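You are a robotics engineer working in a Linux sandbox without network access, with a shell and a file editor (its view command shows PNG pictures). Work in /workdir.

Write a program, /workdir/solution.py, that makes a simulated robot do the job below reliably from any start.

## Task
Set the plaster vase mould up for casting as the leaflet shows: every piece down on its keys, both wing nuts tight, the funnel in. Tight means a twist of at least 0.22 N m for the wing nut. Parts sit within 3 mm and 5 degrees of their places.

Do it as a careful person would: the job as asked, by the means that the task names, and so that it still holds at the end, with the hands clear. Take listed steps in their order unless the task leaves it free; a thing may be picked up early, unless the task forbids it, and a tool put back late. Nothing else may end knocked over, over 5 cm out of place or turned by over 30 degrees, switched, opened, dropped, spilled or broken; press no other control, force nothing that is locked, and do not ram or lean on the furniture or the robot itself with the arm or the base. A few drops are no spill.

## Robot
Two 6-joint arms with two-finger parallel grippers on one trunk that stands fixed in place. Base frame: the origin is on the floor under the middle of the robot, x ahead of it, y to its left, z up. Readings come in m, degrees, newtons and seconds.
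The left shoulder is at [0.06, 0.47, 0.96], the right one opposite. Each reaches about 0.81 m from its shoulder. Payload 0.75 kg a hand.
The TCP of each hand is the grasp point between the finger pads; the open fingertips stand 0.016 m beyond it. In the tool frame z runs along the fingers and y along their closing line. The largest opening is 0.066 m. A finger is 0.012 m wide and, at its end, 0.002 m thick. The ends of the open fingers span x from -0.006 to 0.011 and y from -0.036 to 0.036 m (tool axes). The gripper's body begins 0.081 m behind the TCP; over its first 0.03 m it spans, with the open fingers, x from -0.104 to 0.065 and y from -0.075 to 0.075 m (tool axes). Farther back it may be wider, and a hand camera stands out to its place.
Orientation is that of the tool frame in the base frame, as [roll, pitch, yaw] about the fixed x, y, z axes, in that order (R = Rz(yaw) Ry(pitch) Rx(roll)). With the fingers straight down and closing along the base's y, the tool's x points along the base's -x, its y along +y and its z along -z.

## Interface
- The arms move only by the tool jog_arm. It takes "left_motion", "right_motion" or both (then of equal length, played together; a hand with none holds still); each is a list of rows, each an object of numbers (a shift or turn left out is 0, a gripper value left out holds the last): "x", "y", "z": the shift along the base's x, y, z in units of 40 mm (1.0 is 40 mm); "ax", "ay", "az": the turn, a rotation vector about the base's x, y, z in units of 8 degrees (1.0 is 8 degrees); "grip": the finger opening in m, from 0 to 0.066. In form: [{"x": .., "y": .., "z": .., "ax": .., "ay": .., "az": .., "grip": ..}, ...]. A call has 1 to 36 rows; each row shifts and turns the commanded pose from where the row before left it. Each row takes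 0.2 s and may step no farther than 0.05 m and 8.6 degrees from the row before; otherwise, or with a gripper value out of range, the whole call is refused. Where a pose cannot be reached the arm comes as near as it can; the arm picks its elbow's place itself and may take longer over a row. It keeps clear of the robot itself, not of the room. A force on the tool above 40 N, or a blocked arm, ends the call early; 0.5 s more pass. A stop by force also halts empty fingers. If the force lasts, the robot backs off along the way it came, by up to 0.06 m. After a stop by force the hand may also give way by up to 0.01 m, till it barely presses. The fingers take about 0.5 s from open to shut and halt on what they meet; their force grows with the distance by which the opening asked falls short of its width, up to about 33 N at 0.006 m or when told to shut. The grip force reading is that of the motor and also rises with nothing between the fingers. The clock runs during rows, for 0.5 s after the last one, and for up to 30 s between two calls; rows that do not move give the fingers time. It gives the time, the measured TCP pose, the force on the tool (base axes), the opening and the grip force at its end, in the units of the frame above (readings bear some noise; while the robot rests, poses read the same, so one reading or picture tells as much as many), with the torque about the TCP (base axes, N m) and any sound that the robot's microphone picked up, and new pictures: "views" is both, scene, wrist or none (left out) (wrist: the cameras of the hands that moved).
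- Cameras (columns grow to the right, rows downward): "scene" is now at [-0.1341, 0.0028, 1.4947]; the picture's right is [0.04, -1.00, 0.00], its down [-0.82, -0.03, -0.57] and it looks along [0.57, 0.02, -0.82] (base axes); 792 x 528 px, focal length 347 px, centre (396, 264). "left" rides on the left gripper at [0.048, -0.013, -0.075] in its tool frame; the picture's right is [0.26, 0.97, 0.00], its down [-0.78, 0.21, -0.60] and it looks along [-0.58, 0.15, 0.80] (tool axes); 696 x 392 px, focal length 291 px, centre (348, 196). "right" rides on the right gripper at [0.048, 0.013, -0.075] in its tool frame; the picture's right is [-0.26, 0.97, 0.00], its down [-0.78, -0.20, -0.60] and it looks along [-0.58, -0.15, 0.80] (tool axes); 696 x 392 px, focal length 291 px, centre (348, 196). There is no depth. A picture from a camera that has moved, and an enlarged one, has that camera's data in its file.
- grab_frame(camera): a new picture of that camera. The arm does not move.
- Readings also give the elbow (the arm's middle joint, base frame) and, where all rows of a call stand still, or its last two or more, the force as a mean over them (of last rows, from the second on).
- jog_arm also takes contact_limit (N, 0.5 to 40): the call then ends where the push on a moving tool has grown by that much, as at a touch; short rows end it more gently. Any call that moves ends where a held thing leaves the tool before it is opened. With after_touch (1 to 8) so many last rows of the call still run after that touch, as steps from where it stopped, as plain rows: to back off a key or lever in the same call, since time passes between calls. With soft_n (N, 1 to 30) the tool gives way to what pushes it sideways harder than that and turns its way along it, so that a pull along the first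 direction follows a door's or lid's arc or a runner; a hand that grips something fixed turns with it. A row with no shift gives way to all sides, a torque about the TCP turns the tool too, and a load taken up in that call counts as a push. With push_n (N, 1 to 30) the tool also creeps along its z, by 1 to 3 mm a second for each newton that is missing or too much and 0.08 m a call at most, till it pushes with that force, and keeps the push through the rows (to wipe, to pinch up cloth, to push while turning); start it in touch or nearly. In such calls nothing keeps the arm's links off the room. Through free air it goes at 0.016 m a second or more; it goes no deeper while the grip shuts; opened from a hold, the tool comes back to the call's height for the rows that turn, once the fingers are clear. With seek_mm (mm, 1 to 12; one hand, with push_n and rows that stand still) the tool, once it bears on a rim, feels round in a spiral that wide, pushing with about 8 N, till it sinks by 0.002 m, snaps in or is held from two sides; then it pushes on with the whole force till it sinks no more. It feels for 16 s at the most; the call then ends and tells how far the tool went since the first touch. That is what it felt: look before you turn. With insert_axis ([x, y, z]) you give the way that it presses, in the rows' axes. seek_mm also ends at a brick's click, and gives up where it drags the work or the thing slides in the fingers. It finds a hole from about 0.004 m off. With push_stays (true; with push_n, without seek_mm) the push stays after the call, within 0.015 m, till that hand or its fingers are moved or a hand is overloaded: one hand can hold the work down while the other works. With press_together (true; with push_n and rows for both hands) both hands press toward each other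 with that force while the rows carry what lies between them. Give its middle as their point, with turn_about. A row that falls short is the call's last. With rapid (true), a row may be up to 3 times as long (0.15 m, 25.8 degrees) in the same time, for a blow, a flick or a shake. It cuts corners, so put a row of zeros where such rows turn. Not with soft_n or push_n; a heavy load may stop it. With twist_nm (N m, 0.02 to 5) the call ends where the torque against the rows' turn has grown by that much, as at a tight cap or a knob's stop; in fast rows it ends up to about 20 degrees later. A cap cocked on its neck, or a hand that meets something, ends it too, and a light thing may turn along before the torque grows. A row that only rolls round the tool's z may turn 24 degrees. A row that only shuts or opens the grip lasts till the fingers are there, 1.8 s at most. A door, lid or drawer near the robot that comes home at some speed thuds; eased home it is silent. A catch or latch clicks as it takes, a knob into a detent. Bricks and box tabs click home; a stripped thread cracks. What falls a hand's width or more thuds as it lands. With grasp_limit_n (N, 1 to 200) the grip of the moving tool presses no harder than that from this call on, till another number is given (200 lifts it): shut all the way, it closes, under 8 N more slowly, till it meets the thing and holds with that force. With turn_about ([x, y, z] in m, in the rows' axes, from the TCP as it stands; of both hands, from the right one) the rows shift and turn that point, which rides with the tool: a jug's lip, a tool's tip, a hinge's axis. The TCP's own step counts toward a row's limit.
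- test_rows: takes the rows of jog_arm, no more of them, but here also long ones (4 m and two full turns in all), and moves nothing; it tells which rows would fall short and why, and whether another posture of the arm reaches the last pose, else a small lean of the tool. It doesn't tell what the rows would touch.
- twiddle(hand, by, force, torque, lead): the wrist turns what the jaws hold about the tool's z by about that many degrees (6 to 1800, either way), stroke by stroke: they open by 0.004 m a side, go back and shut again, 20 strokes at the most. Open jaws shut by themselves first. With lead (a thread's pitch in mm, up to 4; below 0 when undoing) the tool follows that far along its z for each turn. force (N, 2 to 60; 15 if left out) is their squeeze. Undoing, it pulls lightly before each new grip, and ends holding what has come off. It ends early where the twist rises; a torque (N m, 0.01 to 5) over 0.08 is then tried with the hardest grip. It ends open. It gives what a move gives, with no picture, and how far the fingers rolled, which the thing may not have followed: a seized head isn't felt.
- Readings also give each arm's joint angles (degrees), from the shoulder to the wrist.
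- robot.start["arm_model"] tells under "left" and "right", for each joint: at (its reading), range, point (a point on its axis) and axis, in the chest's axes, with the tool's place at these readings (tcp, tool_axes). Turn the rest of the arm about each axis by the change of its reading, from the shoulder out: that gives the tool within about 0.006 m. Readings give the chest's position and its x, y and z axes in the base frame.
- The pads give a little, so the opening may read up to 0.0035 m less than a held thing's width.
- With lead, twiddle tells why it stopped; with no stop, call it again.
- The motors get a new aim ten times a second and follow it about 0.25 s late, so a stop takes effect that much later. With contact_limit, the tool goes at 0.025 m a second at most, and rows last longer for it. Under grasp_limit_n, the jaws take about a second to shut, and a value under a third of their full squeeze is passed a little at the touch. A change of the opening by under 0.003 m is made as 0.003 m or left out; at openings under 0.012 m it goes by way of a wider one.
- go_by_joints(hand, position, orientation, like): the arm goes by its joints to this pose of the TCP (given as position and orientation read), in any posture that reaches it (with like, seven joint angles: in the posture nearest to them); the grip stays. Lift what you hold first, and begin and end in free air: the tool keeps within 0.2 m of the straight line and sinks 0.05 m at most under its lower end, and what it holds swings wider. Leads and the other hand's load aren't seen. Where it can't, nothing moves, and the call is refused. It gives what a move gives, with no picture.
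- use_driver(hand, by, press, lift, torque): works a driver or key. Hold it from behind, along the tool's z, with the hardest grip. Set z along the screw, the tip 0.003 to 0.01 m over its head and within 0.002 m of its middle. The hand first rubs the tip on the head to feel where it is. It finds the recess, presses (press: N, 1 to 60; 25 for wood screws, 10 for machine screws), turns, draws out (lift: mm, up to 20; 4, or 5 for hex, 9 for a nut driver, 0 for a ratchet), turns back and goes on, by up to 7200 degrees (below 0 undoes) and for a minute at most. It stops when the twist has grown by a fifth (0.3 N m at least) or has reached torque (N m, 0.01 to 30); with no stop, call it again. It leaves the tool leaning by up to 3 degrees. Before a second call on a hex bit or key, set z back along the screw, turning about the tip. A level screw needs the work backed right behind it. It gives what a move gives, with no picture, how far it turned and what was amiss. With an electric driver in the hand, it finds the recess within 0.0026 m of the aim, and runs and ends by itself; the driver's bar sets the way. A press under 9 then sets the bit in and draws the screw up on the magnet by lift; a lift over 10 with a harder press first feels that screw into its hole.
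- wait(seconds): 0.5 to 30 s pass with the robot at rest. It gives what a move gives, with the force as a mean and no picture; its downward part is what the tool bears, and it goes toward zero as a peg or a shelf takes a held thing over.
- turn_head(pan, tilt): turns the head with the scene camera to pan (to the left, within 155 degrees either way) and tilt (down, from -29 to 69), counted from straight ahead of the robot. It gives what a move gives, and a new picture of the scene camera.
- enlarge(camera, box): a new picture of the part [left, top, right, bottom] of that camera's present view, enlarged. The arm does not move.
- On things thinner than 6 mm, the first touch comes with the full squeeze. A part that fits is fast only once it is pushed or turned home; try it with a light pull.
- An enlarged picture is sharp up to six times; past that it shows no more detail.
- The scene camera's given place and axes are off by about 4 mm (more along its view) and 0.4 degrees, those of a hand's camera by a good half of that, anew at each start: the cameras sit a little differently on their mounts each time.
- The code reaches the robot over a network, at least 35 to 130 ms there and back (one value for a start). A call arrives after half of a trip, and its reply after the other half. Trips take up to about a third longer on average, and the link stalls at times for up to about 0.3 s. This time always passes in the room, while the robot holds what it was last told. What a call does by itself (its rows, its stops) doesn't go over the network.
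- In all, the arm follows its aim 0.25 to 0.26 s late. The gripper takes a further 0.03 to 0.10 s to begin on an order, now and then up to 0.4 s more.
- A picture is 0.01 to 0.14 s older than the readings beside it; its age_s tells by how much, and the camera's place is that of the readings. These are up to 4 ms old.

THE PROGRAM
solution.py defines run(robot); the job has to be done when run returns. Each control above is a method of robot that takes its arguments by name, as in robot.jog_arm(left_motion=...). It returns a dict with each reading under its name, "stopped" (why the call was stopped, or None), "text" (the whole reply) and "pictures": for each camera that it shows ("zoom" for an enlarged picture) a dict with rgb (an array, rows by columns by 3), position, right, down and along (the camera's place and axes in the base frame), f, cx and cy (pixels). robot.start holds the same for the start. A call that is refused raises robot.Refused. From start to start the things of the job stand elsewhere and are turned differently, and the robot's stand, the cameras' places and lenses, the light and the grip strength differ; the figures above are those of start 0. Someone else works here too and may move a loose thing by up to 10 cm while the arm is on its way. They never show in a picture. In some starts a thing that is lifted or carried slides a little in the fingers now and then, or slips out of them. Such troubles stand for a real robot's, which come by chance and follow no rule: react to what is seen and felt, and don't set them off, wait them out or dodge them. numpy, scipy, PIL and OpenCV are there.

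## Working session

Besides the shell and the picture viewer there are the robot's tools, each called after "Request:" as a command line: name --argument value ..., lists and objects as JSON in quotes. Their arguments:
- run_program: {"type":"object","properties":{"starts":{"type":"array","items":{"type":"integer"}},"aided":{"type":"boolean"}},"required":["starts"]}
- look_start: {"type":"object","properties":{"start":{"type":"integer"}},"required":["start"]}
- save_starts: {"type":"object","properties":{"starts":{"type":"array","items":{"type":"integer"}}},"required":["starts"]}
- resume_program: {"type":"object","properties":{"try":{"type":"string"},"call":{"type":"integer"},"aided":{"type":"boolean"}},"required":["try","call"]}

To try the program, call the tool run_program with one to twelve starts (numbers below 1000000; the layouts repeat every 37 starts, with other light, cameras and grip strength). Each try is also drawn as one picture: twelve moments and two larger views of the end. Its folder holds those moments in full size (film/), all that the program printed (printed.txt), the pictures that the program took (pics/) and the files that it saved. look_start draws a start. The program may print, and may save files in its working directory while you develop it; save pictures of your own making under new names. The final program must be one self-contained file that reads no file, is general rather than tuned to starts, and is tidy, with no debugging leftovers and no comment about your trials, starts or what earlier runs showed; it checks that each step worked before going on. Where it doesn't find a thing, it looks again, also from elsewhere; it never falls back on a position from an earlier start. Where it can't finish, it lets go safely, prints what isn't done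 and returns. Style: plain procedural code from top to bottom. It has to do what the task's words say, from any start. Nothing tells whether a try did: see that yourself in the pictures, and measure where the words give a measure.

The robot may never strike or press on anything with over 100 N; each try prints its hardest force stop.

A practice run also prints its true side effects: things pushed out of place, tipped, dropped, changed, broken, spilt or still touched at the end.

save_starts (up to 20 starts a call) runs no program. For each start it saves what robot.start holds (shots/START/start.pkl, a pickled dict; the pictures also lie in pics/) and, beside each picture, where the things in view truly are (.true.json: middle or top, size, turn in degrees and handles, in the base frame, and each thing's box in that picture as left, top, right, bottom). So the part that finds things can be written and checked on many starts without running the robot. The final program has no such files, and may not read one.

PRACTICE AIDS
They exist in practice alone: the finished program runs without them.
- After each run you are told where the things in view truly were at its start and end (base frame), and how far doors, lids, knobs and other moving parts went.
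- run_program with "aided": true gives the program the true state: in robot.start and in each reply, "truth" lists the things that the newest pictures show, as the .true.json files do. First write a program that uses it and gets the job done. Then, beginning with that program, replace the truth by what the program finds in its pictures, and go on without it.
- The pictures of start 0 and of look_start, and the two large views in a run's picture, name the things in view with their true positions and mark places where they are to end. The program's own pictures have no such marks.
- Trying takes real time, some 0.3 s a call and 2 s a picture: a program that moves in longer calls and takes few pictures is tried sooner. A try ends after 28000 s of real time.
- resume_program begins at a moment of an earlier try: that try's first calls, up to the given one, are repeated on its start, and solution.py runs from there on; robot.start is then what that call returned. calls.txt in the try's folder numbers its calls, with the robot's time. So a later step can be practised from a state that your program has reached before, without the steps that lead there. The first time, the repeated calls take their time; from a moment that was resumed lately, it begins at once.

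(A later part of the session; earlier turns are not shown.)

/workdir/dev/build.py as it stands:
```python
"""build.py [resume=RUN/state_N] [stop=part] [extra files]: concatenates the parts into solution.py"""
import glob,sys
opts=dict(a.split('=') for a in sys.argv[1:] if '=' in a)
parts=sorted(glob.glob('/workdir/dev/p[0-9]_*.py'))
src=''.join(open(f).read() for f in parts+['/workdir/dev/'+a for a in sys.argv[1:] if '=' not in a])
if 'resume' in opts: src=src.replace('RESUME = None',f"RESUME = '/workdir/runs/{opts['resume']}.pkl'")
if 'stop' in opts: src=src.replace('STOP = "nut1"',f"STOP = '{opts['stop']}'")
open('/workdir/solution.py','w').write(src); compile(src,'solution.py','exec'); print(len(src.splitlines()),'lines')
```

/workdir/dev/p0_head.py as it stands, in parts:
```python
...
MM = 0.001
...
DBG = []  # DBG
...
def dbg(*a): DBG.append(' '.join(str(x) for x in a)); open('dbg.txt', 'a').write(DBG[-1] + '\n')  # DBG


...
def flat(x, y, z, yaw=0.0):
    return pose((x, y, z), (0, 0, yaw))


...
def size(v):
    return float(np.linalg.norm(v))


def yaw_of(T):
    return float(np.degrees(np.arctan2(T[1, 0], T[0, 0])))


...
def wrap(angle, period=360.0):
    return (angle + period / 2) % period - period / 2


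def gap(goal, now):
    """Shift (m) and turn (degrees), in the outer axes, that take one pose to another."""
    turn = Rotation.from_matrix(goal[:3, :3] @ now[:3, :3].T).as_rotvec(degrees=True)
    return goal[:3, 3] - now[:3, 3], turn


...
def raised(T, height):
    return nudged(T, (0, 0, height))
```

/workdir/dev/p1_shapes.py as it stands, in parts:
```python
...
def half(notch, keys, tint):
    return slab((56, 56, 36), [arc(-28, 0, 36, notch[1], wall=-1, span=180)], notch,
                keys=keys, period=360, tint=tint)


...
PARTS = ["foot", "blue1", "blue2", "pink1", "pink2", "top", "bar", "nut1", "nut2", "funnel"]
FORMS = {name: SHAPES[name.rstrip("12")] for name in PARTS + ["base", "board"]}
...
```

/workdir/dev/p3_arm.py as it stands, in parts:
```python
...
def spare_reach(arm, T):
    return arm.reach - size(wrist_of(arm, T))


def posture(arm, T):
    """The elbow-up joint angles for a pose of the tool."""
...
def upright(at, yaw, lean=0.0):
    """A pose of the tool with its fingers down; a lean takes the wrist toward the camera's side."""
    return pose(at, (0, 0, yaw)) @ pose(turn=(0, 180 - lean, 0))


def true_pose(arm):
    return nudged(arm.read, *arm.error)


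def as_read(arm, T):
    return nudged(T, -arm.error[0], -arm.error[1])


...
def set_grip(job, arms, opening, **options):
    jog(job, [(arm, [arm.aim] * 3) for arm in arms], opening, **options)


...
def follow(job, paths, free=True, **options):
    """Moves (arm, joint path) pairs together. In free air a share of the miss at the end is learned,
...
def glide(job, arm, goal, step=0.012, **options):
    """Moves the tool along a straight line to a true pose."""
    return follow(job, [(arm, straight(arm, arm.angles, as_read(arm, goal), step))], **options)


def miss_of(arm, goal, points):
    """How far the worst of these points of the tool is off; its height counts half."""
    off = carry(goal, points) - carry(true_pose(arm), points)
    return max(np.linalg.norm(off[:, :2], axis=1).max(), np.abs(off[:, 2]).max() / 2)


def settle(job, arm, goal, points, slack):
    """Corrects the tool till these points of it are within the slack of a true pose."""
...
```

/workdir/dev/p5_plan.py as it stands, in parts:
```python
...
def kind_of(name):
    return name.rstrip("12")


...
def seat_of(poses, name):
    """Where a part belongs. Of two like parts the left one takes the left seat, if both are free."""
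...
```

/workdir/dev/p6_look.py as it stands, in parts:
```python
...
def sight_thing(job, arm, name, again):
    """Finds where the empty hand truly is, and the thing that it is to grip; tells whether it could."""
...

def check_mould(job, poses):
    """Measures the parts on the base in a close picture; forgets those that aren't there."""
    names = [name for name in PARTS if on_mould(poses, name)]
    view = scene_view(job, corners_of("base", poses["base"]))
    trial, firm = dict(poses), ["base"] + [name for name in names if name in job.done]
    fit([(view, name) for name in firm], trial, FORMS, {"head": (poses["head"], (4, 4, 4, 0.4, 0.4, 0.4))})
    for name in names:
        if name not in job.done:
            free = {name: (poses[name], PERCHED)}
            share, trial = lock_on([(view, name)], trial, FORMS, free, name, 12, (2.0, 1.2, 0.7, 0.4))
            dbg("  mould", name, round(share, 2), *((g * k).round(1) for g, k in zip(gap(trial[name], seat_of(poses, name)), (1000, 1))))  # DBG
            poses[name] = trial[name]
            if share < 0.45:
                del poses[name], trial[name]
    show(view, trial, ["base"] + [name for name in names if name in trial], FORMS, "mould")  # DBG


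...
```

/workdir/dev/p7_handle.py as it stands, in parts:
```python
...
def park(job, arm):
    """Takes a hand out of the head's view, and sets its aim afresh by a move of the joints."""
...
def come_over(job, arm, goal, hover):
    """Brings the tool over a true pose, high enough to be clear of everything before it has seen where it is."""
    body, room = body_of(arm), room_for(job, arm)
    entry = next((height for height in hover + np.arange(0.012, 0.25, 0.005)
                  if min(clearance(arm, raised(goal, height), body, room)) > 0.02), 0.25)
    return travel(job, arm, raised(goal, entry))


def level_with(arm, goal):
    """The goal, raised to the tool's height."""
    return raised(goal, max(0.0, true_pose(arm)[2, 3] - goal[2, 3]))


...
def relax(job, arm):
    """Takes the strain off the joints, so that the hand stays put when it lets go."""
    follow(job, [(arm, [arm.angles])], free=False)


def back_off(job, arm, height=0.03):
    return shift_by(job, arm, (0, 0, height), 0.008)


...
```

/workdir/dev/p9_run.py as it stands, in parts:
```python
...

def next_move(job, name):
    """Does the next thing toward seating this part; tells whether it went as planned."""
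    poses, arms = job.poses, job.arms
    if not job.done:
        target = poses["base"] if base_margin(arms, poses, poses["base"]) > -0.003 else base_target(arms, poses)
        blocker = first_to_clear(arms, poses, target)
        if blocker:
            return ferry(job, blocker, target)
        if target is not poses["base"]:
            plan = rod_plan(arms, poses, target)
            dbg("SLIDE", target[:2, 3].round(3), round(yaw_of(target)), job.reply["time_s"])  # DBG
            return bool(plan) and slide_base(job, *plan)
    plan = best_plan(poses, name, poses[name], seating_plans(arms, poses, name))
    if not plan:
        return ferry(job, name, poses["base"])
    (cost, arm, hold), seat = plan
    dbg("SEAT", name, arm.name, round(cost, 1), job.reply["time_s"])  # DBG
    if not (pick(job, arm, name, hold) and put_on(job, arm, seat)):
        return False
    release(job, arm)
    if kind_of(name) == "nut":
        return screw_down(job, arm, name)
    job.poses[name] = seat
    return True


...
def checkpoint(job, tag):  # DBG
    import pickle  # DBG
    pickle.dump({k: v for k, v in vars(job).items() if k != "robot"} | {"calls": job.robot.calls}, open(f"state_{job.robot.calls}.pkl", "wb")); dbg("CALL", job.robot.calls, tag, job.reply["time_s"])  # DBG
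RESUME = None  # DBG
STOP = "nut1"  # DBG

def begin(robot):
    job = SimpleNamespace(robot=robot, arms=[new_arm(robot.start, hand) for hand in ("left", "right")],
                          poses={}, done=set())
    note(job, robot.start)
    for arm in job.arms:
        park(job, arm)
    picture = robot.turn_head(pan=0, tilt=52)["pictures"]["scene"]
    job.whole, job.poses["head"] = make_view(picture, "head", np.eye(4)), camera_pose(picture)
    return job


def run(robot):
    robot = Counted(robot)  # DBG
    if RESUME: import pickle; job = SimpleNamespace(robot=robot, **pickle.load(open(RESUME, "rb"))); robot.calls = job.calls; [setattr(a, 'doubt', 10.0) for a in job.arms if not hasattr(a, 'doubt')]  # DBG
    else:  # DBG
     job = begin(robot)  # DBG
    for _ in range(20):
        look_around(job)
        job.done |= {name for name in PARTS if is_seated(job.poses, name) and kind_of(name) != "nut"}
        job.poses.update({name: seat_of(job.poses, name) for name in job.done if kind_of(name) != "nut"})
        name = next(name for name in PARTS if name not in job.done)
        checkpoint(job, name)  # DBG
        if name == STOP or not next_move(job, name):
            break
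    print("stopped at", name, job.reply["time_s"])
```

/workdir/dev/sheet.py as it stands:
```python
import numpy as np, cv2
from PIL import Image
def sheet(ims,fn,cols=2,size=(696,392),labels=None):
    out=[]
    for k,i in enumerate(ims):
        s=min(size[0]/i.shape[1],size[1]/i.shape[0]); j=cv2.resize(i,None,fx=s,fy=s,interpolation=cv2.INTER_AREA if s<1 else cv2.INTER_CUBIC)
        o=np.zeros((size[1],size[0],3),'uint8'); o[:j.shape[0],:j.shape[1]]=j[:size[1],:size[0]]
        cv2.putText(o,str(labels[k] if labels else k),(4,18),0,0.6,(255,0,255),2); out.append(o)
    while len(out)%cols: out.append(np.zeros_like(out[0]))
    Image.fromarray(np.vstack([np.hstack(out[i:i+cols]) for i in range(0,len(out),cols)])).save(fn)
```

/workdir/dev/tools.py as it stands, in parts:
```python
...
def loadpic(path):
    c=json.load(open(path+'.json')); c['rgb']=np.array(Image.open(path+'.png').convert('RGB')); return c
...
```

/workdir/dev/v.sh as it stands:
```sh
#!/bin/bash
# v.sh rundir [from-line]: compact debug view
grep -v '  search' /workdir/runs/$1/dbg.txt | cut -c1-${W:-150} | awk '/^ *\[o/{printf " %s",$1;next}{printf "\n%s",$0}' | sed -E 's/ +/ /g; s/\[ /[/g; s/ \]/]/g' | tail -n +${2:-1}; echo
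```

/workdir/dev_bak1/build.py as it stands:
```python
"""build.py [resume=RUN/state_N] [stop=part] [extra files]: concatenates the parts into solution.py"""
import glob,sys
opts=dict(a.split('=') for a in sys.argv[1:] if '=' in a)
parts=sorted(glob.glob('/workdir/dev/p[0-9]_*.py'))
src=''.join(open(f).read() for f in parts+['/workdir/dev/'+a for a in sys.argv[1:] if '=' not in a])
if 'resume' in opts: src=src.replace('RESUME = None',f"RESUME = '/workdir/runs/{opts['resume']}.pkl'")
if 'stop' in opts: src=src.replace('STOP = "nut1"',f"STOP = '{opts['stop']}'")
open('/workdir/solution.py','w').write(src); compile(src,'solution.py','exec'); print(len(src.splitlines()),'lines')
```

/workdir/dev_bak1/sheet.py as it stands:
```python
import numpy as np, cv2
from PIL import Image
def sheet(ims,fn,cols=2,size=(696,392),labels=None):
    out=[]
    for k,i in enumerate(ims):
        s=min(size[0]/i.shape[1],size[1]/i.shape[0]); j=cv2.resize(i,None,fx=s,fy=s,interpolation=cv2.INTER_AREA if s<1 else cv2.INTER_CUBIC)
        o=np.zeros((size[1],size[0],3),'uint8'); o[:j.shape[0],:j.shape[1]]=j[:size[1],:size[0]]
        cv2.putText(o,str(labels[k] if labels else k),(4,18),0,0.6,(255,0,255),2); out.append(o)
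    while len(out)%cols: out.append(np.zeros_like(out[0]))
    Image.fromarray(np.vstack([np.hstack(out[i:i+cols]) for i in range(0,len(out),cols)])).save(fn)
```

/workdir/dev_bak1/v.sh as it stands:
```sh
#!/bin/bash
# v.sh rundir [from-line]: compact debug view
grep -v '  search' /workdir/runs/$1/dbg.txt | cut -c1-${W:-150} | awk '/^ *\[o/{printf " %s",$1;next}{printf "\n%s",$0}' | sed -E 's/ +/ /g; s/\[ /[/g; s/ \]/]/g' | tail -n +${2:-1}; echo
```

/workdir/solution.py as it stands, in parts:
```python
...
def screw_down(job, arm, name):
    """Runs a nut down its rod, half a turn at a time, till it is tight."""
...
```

View /workdir/runs/017_start10/o024_sight.jpg

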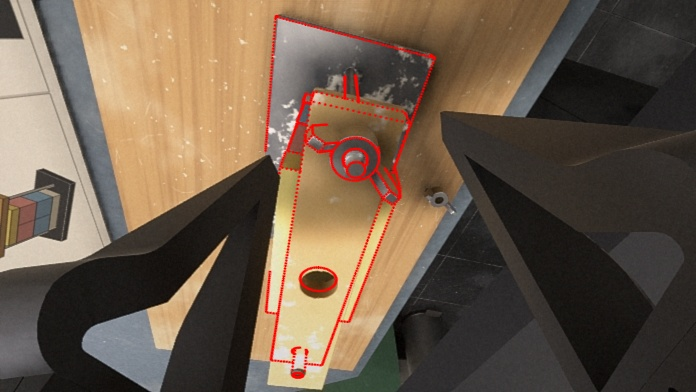

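```bash
cd /workdir/dev; grep -B0 -A1 "CALL" ../runs/017_start10/dbg.txt | grep -A1 "CALL 50\|CALL 49\|CALL 51" | cut -c1-60; cat > p8_nut.py <<'EOF'


# ---------------------------------------------------------------- the wing nuts
# One nut alone would lever the bar up, so both are run down before either is tightened.

NUT_OPENING, ROLL_END, PITCH = 0.06, 165.0, 0.00125
TWIST = 0.3


def nut_height(job, name):
    return job.poses[name][2, 3] - seat_of(job.poses, name)[2, 3]


def over_nut(job, arm, name):
    """The tool's pose astride a nut's hub, with the fingertips just clear of the bar,
    and with room for the wrist to turn clockwise from there."""
    nut, level = job.poses[name], seat_of(job.poses, name)[2, 3] + 0.0212
    goals = [upright((*nut[:2, 3], level), yaw_of(nut) + yaw) for yaw in (0, 180)]
    return min(goals, key=lambda goal: (ROLL_END - arm.side * posture(arm, as_read(arm, goal))[5]) % 360)


def roll(job, arm, angle, pace, **options):
    """Turns the wrist alone to this angle, by pace degrees a row."""
    path = [np.r_[arm.angles[:5], between]
            for between in np.linspace(arm.angles[5], angle, int(abs(angle - arm.angles[5]) / pace) + 2)]
    return follow(job, [(arm, path)], free=False, **options)


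def face_nut(job, arm, name):
    """Sets the open fingers astride a nut, by sight; tells whether they are there."""
    for _ in range(3):
        goal = over_nut(job, arm, name)
        if true_pose(arm)[2, 3] < goal[2, 3] - 0.002:
            back_off(job, arm, 0.005)
        if not (roll(job, arm, posture(arm, as_read(arm, goal))[5], 8.0) and sight_thing(job, arm, name, True)):
            return False
        goal = over_nut(job, arm, name)
        shift, turn = gap(goal, true_pose(arm))
        if size(turn) < 45 and not settle(job, arm, goal, np.zeros((1, 3)), 0.0012):
            return False
        if size(turn) < 45 and size(shift) < 0.008:
            return True
    return False


def stroke(job, arm, name, degrees, pace):
    """Grips a nut, turns it clockwise and lets go. Tells whether the twist ended the turn."""
    set_grip(job, [arm], 0.0, grasp_limit_n=200)
    start, stiff = yaw_of(arm.read), False
    width = arm.width  # DBG
    if abs(arm.width - FORMS[name]["dims"][1]) < 0.004:
        roll(job, arm, np.clip(arm.angles[5] - degrees * arm.side, -ROLL_END, ROLL_END), pace, twist_nm=TWIST)
        stiff = "torque" in (job.reply["stopped"] or "")
    dbg("  STROKE h", round(nut_height(job, name) / MM, 1), "w", width, arm.width, "turn", round(wrap(yaw_of(arm.read) - start)), "q6", arm.angles[5].round(), "M", job.reply[arm.name + "_moment"], [(t["centre"], t["yaw"]) for t in job.reply.get("truth", []) if t["name"] == "wing nut" and t["centre"][2] > 0.85], job.reply.get("sound"))  # DBG
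    if stiff:  # DBG
        for k in range(1, 5):  # DBG
            follow(job, [(arm, [arm.angles - np.eye(6)[5] * arm.side * k * 0.7] * 2)], free=False); dbg("   extra", arm.angles[5].round(1), job.reply[arm.name + "_moment"], arm.width, job.reply.get("sound"), true_pose(arm)[:3, 3])  # DBG
    job.poses[name] = job.poses[name] @ flat(0, 0, 0, yaw_of(arm.read) - start)
    relax(job, arm)
    set_grip(job, [arm], NUT_OPENING)
    return stiff


def run_down(job, arm, name):
    """Turns a nut down its rod till it all but touches the bar."""
    for _ in range(20):
        if not face_nut(job, arm, name):
            return False
        degrees = 360 * (nut_height(job, name) - 0.0004) / PITCH
        if degrees < 60:
            job.done.add(name)
            return True
        stroke(job, arm, name, min(degrees, 180), 8.0)
    return False


def tighten(job, arm, name):
    """Turns a nut slowly till the twist ends the stroke, with the nut down on the bar."""
    for _ in range(6):
        if not face_nut(job, arm, name):
            return False
        checkpoint(job, "stroke")  # DBG
        if stroke(job, arm, name, 180, 3.0) and nut_height(job, name) < 0.002:
            job.tight.add(name)
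            sight_thing(job, arm, name, True); dbg("  final h", nut_height(job, name) / MM)  # DBG
            return True
    return False


def work_nut(job, name):
    """Goes to a nut that is on its rod, with the nearer hand, to run it down or else to tighten it."""
    arm = max(job.arms, key=lambda arm: spare_reach(arm, upright(job.poses[name][:3, 3], 0)))
    for other in job.arms:
        if other is not arm:
            park(job, other)
    set_grip(job, [arm], NUT_OPENING)
    if not (come_over(job, arm, over_nut(job, arm, name), 0.02) and sight_thing(job, arm, name, False)):
        return False
    goal = over_nut(job, arm, name)
    if size(gap(goal, true_pose(arm))[1]) < 45 and not glide(job, arm, level_with(arm, goal)):
        return False
    return (tighten if name in job.done else run_down)(job, arm, name)
EOF
python3 - <<'EOF'
s=open('p3_arm.py').read()
s=s.replace('''its height counts half."""''','''its height counts less."""''').replace("np.abs(off[:, 2]).max() / 2)","0.7 * np.abs(off[:, 2]).max())")
open('p3_arm.py','w').write(s)
s=open('p6_look.py').read()
s=s.replace('''def check_mould(job, poses):''','''def on_rod(poses, name):
    """Whether this is a nut that has gone down over its rod."""
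    if kind_of(name) != "nut" or name not in poses:
        return False
    off = poses[name][:3, 3] - seat_of(poses, name)[:3, 3]
    return size(off[:2]) < 0.005 and -0.005 < off[2] < 0.013


def check_mould(job, poses):''')
s=s.replace('''    for name in names:
        if name not in job.done:
''','''    for name in names:
        if name not in job.done and not on_rod(poses, name):
''')
open('p6_look.py','w').write(s)
s=open('p9_run.py').read()
s=s.replace('''    if kind_of(name) == "nut":
        return screw_down(job, arm, name)
    job.poses[name] = seat
    return True
''','''    job.poses[name] = raised(seat, 0.0075) if kind_of(name) == "nut" else seat
    return kind_of(name) != "nut" or work_nut(job, name)
''')
s=s.replace('''    poses, arms = job.poses, job.arms
    if not job.done:''','''    poses, arms = job.poses, job.arms
    if on_rod(poses, name):
        return work_nut(job, name)
    if not job.done:''')
s=s.replace("poses={}, done=set())","poses={}, done=set(), tight=set())")
s=s.replace('''        name = next(name for name in PARTS if name not in job.done)
''','''        left = still_to_do(job)
        if not left:
            break
        name = left[0]
''')
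s=s.replace('''def next_move''','''def still_to_do(job):
    """The parts that are not in place and the nuts that are not tight, in the leaflet's order."""
    return ([name for name in PARTS[:-1] if name not in job.done]
            + [name for name in ("nut2", "nut1") if name in job.done - job.tight] + ["funnel"] * ("funnel" not in job.done))


def next_move''')
s=s.replace("robot.calls = job.calls; [","robot.calls = job.calls; job.tight = getattr(job, 'tight', set()); [")
s=s.replace('STOP = "nut1"','STOP = "none"')
open('p9_run.py','w').write(s)
s=open('build.py').read()
s=s.replace('STOP = "nut1"','STOP = "none"')
open('build.py','w').write(s)
EOF
```

```text
CALL 495 stroke 872.9
  STROKE h 1.7 w 0.0171 0.0171 turn -180 q6 134.0 M [0.01, 0
--
CALL 502 stroke 893.0
  STROKE h 0.8 w 0.0171 0.0171 turn -179 q6 133.0 M [0.08, -
--
CALL 510 stroke 915.1
  STROKE h -0.0 w 0.0171 0.0171 turn -180 q6 130.0 M [0.05, 
--
CALL 519 stroke 939.3
  STROKE h -0.2 w 0.0171 0.0168 turn -179 q6 128.0 M [0.1, -
```

```bash
cd /workdir/dev; python3 build.py resume=017_start10/state_502
```

```text
1625 lines
```

Request:
resume_program --try "017_start10" --call 502 --aided true

```text
start 10: the program crashed; ended at 1336 s after 202 calls; force stops 0; side effects: none; picture: runs/018_start10/film.png
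truly, at the start (base frame, m): mould clamp base middle [0.471, 0.04, 0.834], turned -90.0 degrees; white mould foot middle [0.286, 0.264, 0.772], turned 78.0 degrees; blue mould half middle [0.429, 0.219, 0.781], turned -90.0 degrees; blue mould half middle [0.529, 0.32, 0.781], turned 0.0 degrees; pink mould half middle [0.529, 0.22, 0.781], turned 90.0 degrees; pink mould half middle [0.429, 0.319, 0.781], turned 0.0 degrees; yellow mould top middle [0.521, -0.258, 0.768], turned -103.0 degrees; wooden clamp bar middle [0.358, 0.055, 0.766], turned 89.0 degrees; green slip funnel middle [0.605, -0.228, 0.776], turned 18.0 degrees; wing nut middle [0.291, 0.054, 0.77], turned 160.0 degrees; wing nut middle [0.289, -0.138, 0.77], turned 110.0 degrees; mould ware board middle [0.431, 0.039, 0.763], turned -90.0 degrees; mould leaflet middle [0.715, 0.046, 0.883], turned -88.0 degrees
truly, at the end (base frame, m): mould clamp base middle [0.35, 0.061, 0.834], turned -129.0 degrees; white mould foot middle [0.35, 0.061, 0.786], turned 52.0 degrees; blue mould half middle [0.332, 0.04, 0.813], turned -128.0 degrees; blue mould half middle [0.367, 0.084, 0.813], turned 52.0 degrees; pink mould half middle [0.332, 0.041, 0.849], turned -129.0 degrees; pink mould half middle [0.367, 0.084, 0.849], turned 52.0 degrees; yellow mould top middle [0.35, 0.063, 0.872], turned -128.0 degrees; wooden clamp bar middle [0.35, 0.061, 0.886], turned 51.0 degrees; green slip funnel middle [0.605, -0.228, 0.776], turned 18.0 degrees; wing nut middle [0.397, 0.12, 0.902], turned -97.0 degrees; wing nut middle [0.302, 0.002, 0.902], turned -42.0 degrees
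Traceback (most recent call last):
  File "solution.py", line 1616, in run
    job.done |= {name for name in PARTS if is_seated(job.poses, name) and kind_of(name) != "nut"}
                                           ~~~~~~~~~^^^^^^^^^^^^^^^^^
  File "solution.py", line 1163, in is_seated
    off = inv(seat_of(poses, name)) @ poses[name]
              ~~~~~~~^^^^^^^^^^^^^
  File "solution.py", line 786, in seat_of
    seats = [poses["base"] @ flat(0, 0, 0, yaw) @ pose((x * MM, 0, z * MM)) for yaw in (0, 180)]
             ~~~~~^^^^^^^^
KeyError: 'base'
```

```bash
cd /workdir/dev; W=220 ./v.sh 018_start10 | grep -v "hold\| load" | awk '/STROKE|extra|final|lower|grip|STOP|SEAT|CALL|gone/' | cut -c1-220
```

```text
CALL 508 nut1 900.6
 STROKE h 1.3 w 0.0171 0.0171 turn -180 q6 133.0 M [0.01, 0.05, 0.04] [([0.403, -0.034, 0.902], 100.0)] None
 STROKE h 0.8 w 0.0171 0.0171 turn -103 q6 56.0 M [-0.21, 0.09, 0.06] [([0.403, -0.034, 0.901], -2.0)] None
CALL 537 nut2 956.5
SEAT nut2 left 1.8 956.5
 grip nut2 short 1.2 width 0.0171 21.3 [1.1 0.8 1.]
 lower 10 over 2.1 [2. 0.2 10.2] [-7. -4.8 1.] [2.0, -1.7, 2.9]
 lower 10 over -2.7 [1.8 -0.2 7.8] [-0.1 0.1 2.4] [-3.0, 4.7, 3.0]
 STROKE h 5.0 w 0.0171 0.0171 turn -158 q6 -165.0 M [0.03, -0.04, 0.03] [([0.398, 0.118, 0.909], 147.0), ([0.403, -0.034, 0.901], -2.0)] None
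 STROKE h 5.0 w 0.0171 0.0171 turn -180 q6 -164.0 M [-0.07, -0.05, 0.07] [([0.398, 0.118, 0.908], -31.0), ([0.403, -0.034, 0.901], -2.0)] None
 STROKE h 5.6 w 0.0171 0.0171 turn -179 q6 -159.0 M [-0.08, 0.0, 0.04] [([0.398, 0.118, 0.907], 149.0), ([0.403, -0.034, 0.901], -3.0)] None
 STROKE h 5.3 w 0.0171 0.0171 turn -179 q6 -159.0 M [0.02, -0.08, 0.02] [([0.398, 0.118, 0.907], -29.0), ([0.403, -0.034, 0.901], -3.0)] None
 STROKE h 5.6 w 0.0171 0.0171 turn -180 q6 -158.0 M [0.06, 0.05, 0.0] [([0.399, 0.118, 0.906], 152.0), ([0.403, -0.034, 0.901], -2.0)] None
 STROKE h 4.1 w 0.0171 0.0171 turn -180 q6 -156.0 M [-0.11, 0.04, 0.02] [([0.399, 0.118, 0.906], -28.0), ([0.403, -0.034, 0.901], -2.0)] None
 STROKE h 3.5 w 0.0171 0.0168 turn -180 q6 -157.0 M [-0.04, 0.0, 0.07] [([0.399, 0.118, 0.905], 163.0), ([0.403, -0.034, 0.901], -2.0)] None
 STROKE h 4.0 w 0.0168 0.0168 turn -179 q6 -156.0 M [0.01, -0.02, 0.11] [([0.399, 0.118, 0.904], -9.0), ([0.403, -0.034, 0.902], -2.0)] None
 STROKE h 2.9 w 0.0171 0.0168 turn -180 q6 -138.0 M [0.13, 0.04, 0.03] [([0.399, 0.118, 0.904], -158.0), ([0.403, -0.034, 0.902], -2.0)] None
CALL 646 nut2 1180.0
CALL 655 stroke 1194.1
 STROKE h 1.2 w 0.0171 0.0165 turn -180 q6 -107.0 M [0.07, 0.02, 0.09] [([0.398, 0.119, 0.903], 42.0), ([0.403, -0.033, 0.902], -2.0)] None
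CALL 663 stroke 1220.4
 STROKE h 1.1 w 0.0171 0.0168 turn -179 q6 -88.0 M [-0.02, -0.24, 0.13] [([0.398, 0.119, 0.903], -106.0), ([0.403, -0.033, 0.902], -2.0)] None
CALL 671 stroke 1247.1
 STROKE h 1.0 w 0.0171 0.0171 turn -179 q6 -55.0 M [-0.09, -0.09, 0.2] [([0.398, 0.12, 0.902], 114.0), ([0.402, -0.032, 0.902], -2.0)] None
CALL 679 stroke 1274.8
 STROKE h 0.8 w 0.0165 0.0188 turn -177 q6 -31.0 M [-0.05, -0.15, 0.55] [([0.398, 0.12, 0.902], -38.0), ([0.402, -0.032, 0.902], -2.0)] None
CALL 689 stroke 1307.4
STOPPED stopped in row 3 (left hand): the torque grew by the amount asked; the commanded pose is now the measured one []
 STROKE h 1.2 w 0.0171 0.0171 turn -99 q6 -87.0 M [0.08, 0.06, 0.0] [([0.397, 0.12, 0.902], -97.0), ([0.302, 0.002, 0.902], -42.0)] None
 extra -86.6 [-0.01, 0.01, 0.08] 0.0171 None [0.3999 0.1134 0.9132]
 extra -86.6 [-0.08, -0.01, 0.22] 0.0171 None [0.3999 0.1134 0.9132]
 extra -87.1 [0.06, 0.03, 0.24] 0.0171 None [0.3999 0.1133 0.9133]
 extra -87.8 [0.05, -0.06, 0.61] 0.0174 None [0.3998 0.1132 0.9134]
 final h 0.9753451283945891
 gone base 0.21
```

View /workdir/runs/018_start10/film.png

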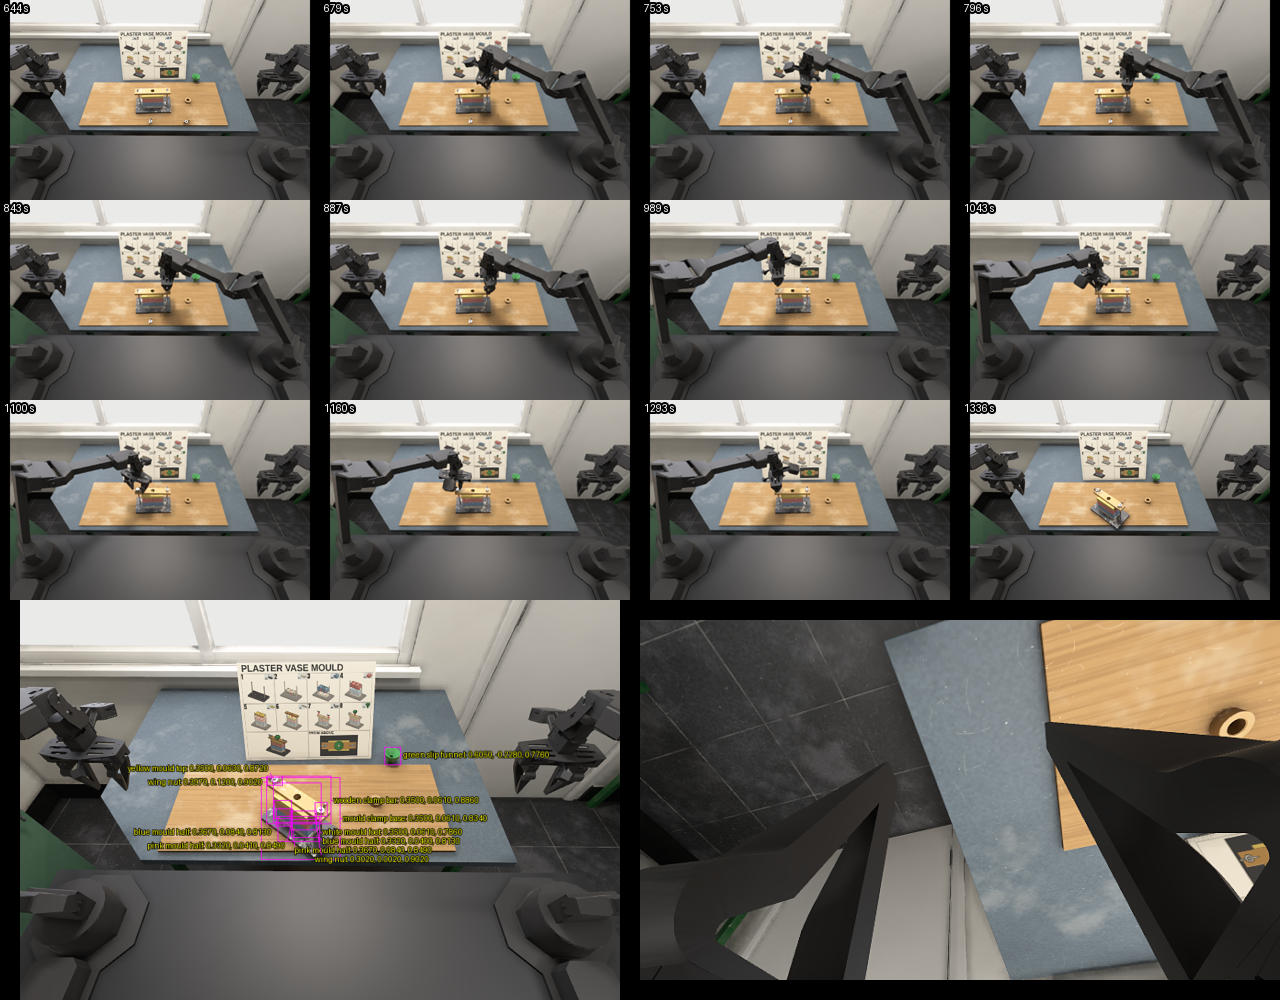

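```bash
cd /workdir/dev
ls ../runs/018_start10/pics | head -8; ls ../runs/018_start10/s0*.pkl | head -3; cat >> tools.py <<'EOF'
def show(*a,**k): pass
def keep_sight(*a): pass
class Replay:
    def __init__(self,run,call):
        self.dir=f'/workdir/runs/{run}/pics/'; self.call=call
        self.first=int(open(f'/workdir/runs/{run}/first').read()) if glob.glob(f'/workdir/runs/{run}/first') else 0
    def pic(self,cam):
        self.call+=1; return loadpic(self.dir+f'{self.call-self.first:03d}_{cam}')
    def grab_frame(self,camera): return {'pictures':{camera:self.pic(camera)}}
    def enlarge(self,camera,box): return {'pictures':{'zoom':self.pic('zoom')}}
def load_sight(run,f,done):
    kind,poses,arm,args=pickle.load(open(f,'rb')); call=int(f[:-4].split('_')[-1])
    st=pickle.load(open(sorted(glob.glob(f'/workdir/runs/{run}/state_*.pkl'))[0],'rb'))
    return kind,SimpleNamespace(robot=Replay(run,call),poses=poses,done=set(done),whole=st['whole'],arms=[arm]),arm,args
EOF
```

```text
554_right.json
554_right.png
557_zoom.json
557_zoom.png
558_zoom.json
558_zoom.png
559_zoom.json
559_zoom.png
../runs/018_start10/s002_510.pkl
../runs/018_start10/s003_513.pkl
../runs/018_start10/s004_516.pkl
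```

```bash
cd /workdir; ls; ls dev; wc -l dev/p*.py
```

```text
dev
dev_bak1
pics
runs
shots
solution.py
start0
basic.py
build.py
p0_head.py
p1_shapes.py
p2_fit.py
p3_arm.py
p4_find.py
p5_plan.py
p6_look.py
p7_handle.py
p8_nut.py
p9_run.py
parfit.py
sheet.py
t_id.py
t_id2.py
t_plan.py
tools.py
v.sh
x_data.py
x_id.py
x_nut.py
   83 dev/p0_head.py
  146 dev/p1_shapes.py
  218 dev/p2_fit.py
  211 dev/p3_arm.py
  100 dev/p4_find.py
  245 dev/p5_plan.py
  229 dev/p6_look.py
  194 dev/p7_handle.py
  102 dev/p8_nut.py
   97 dev/p9_run.py
   31 dev/parfit.py
 1656 total
```

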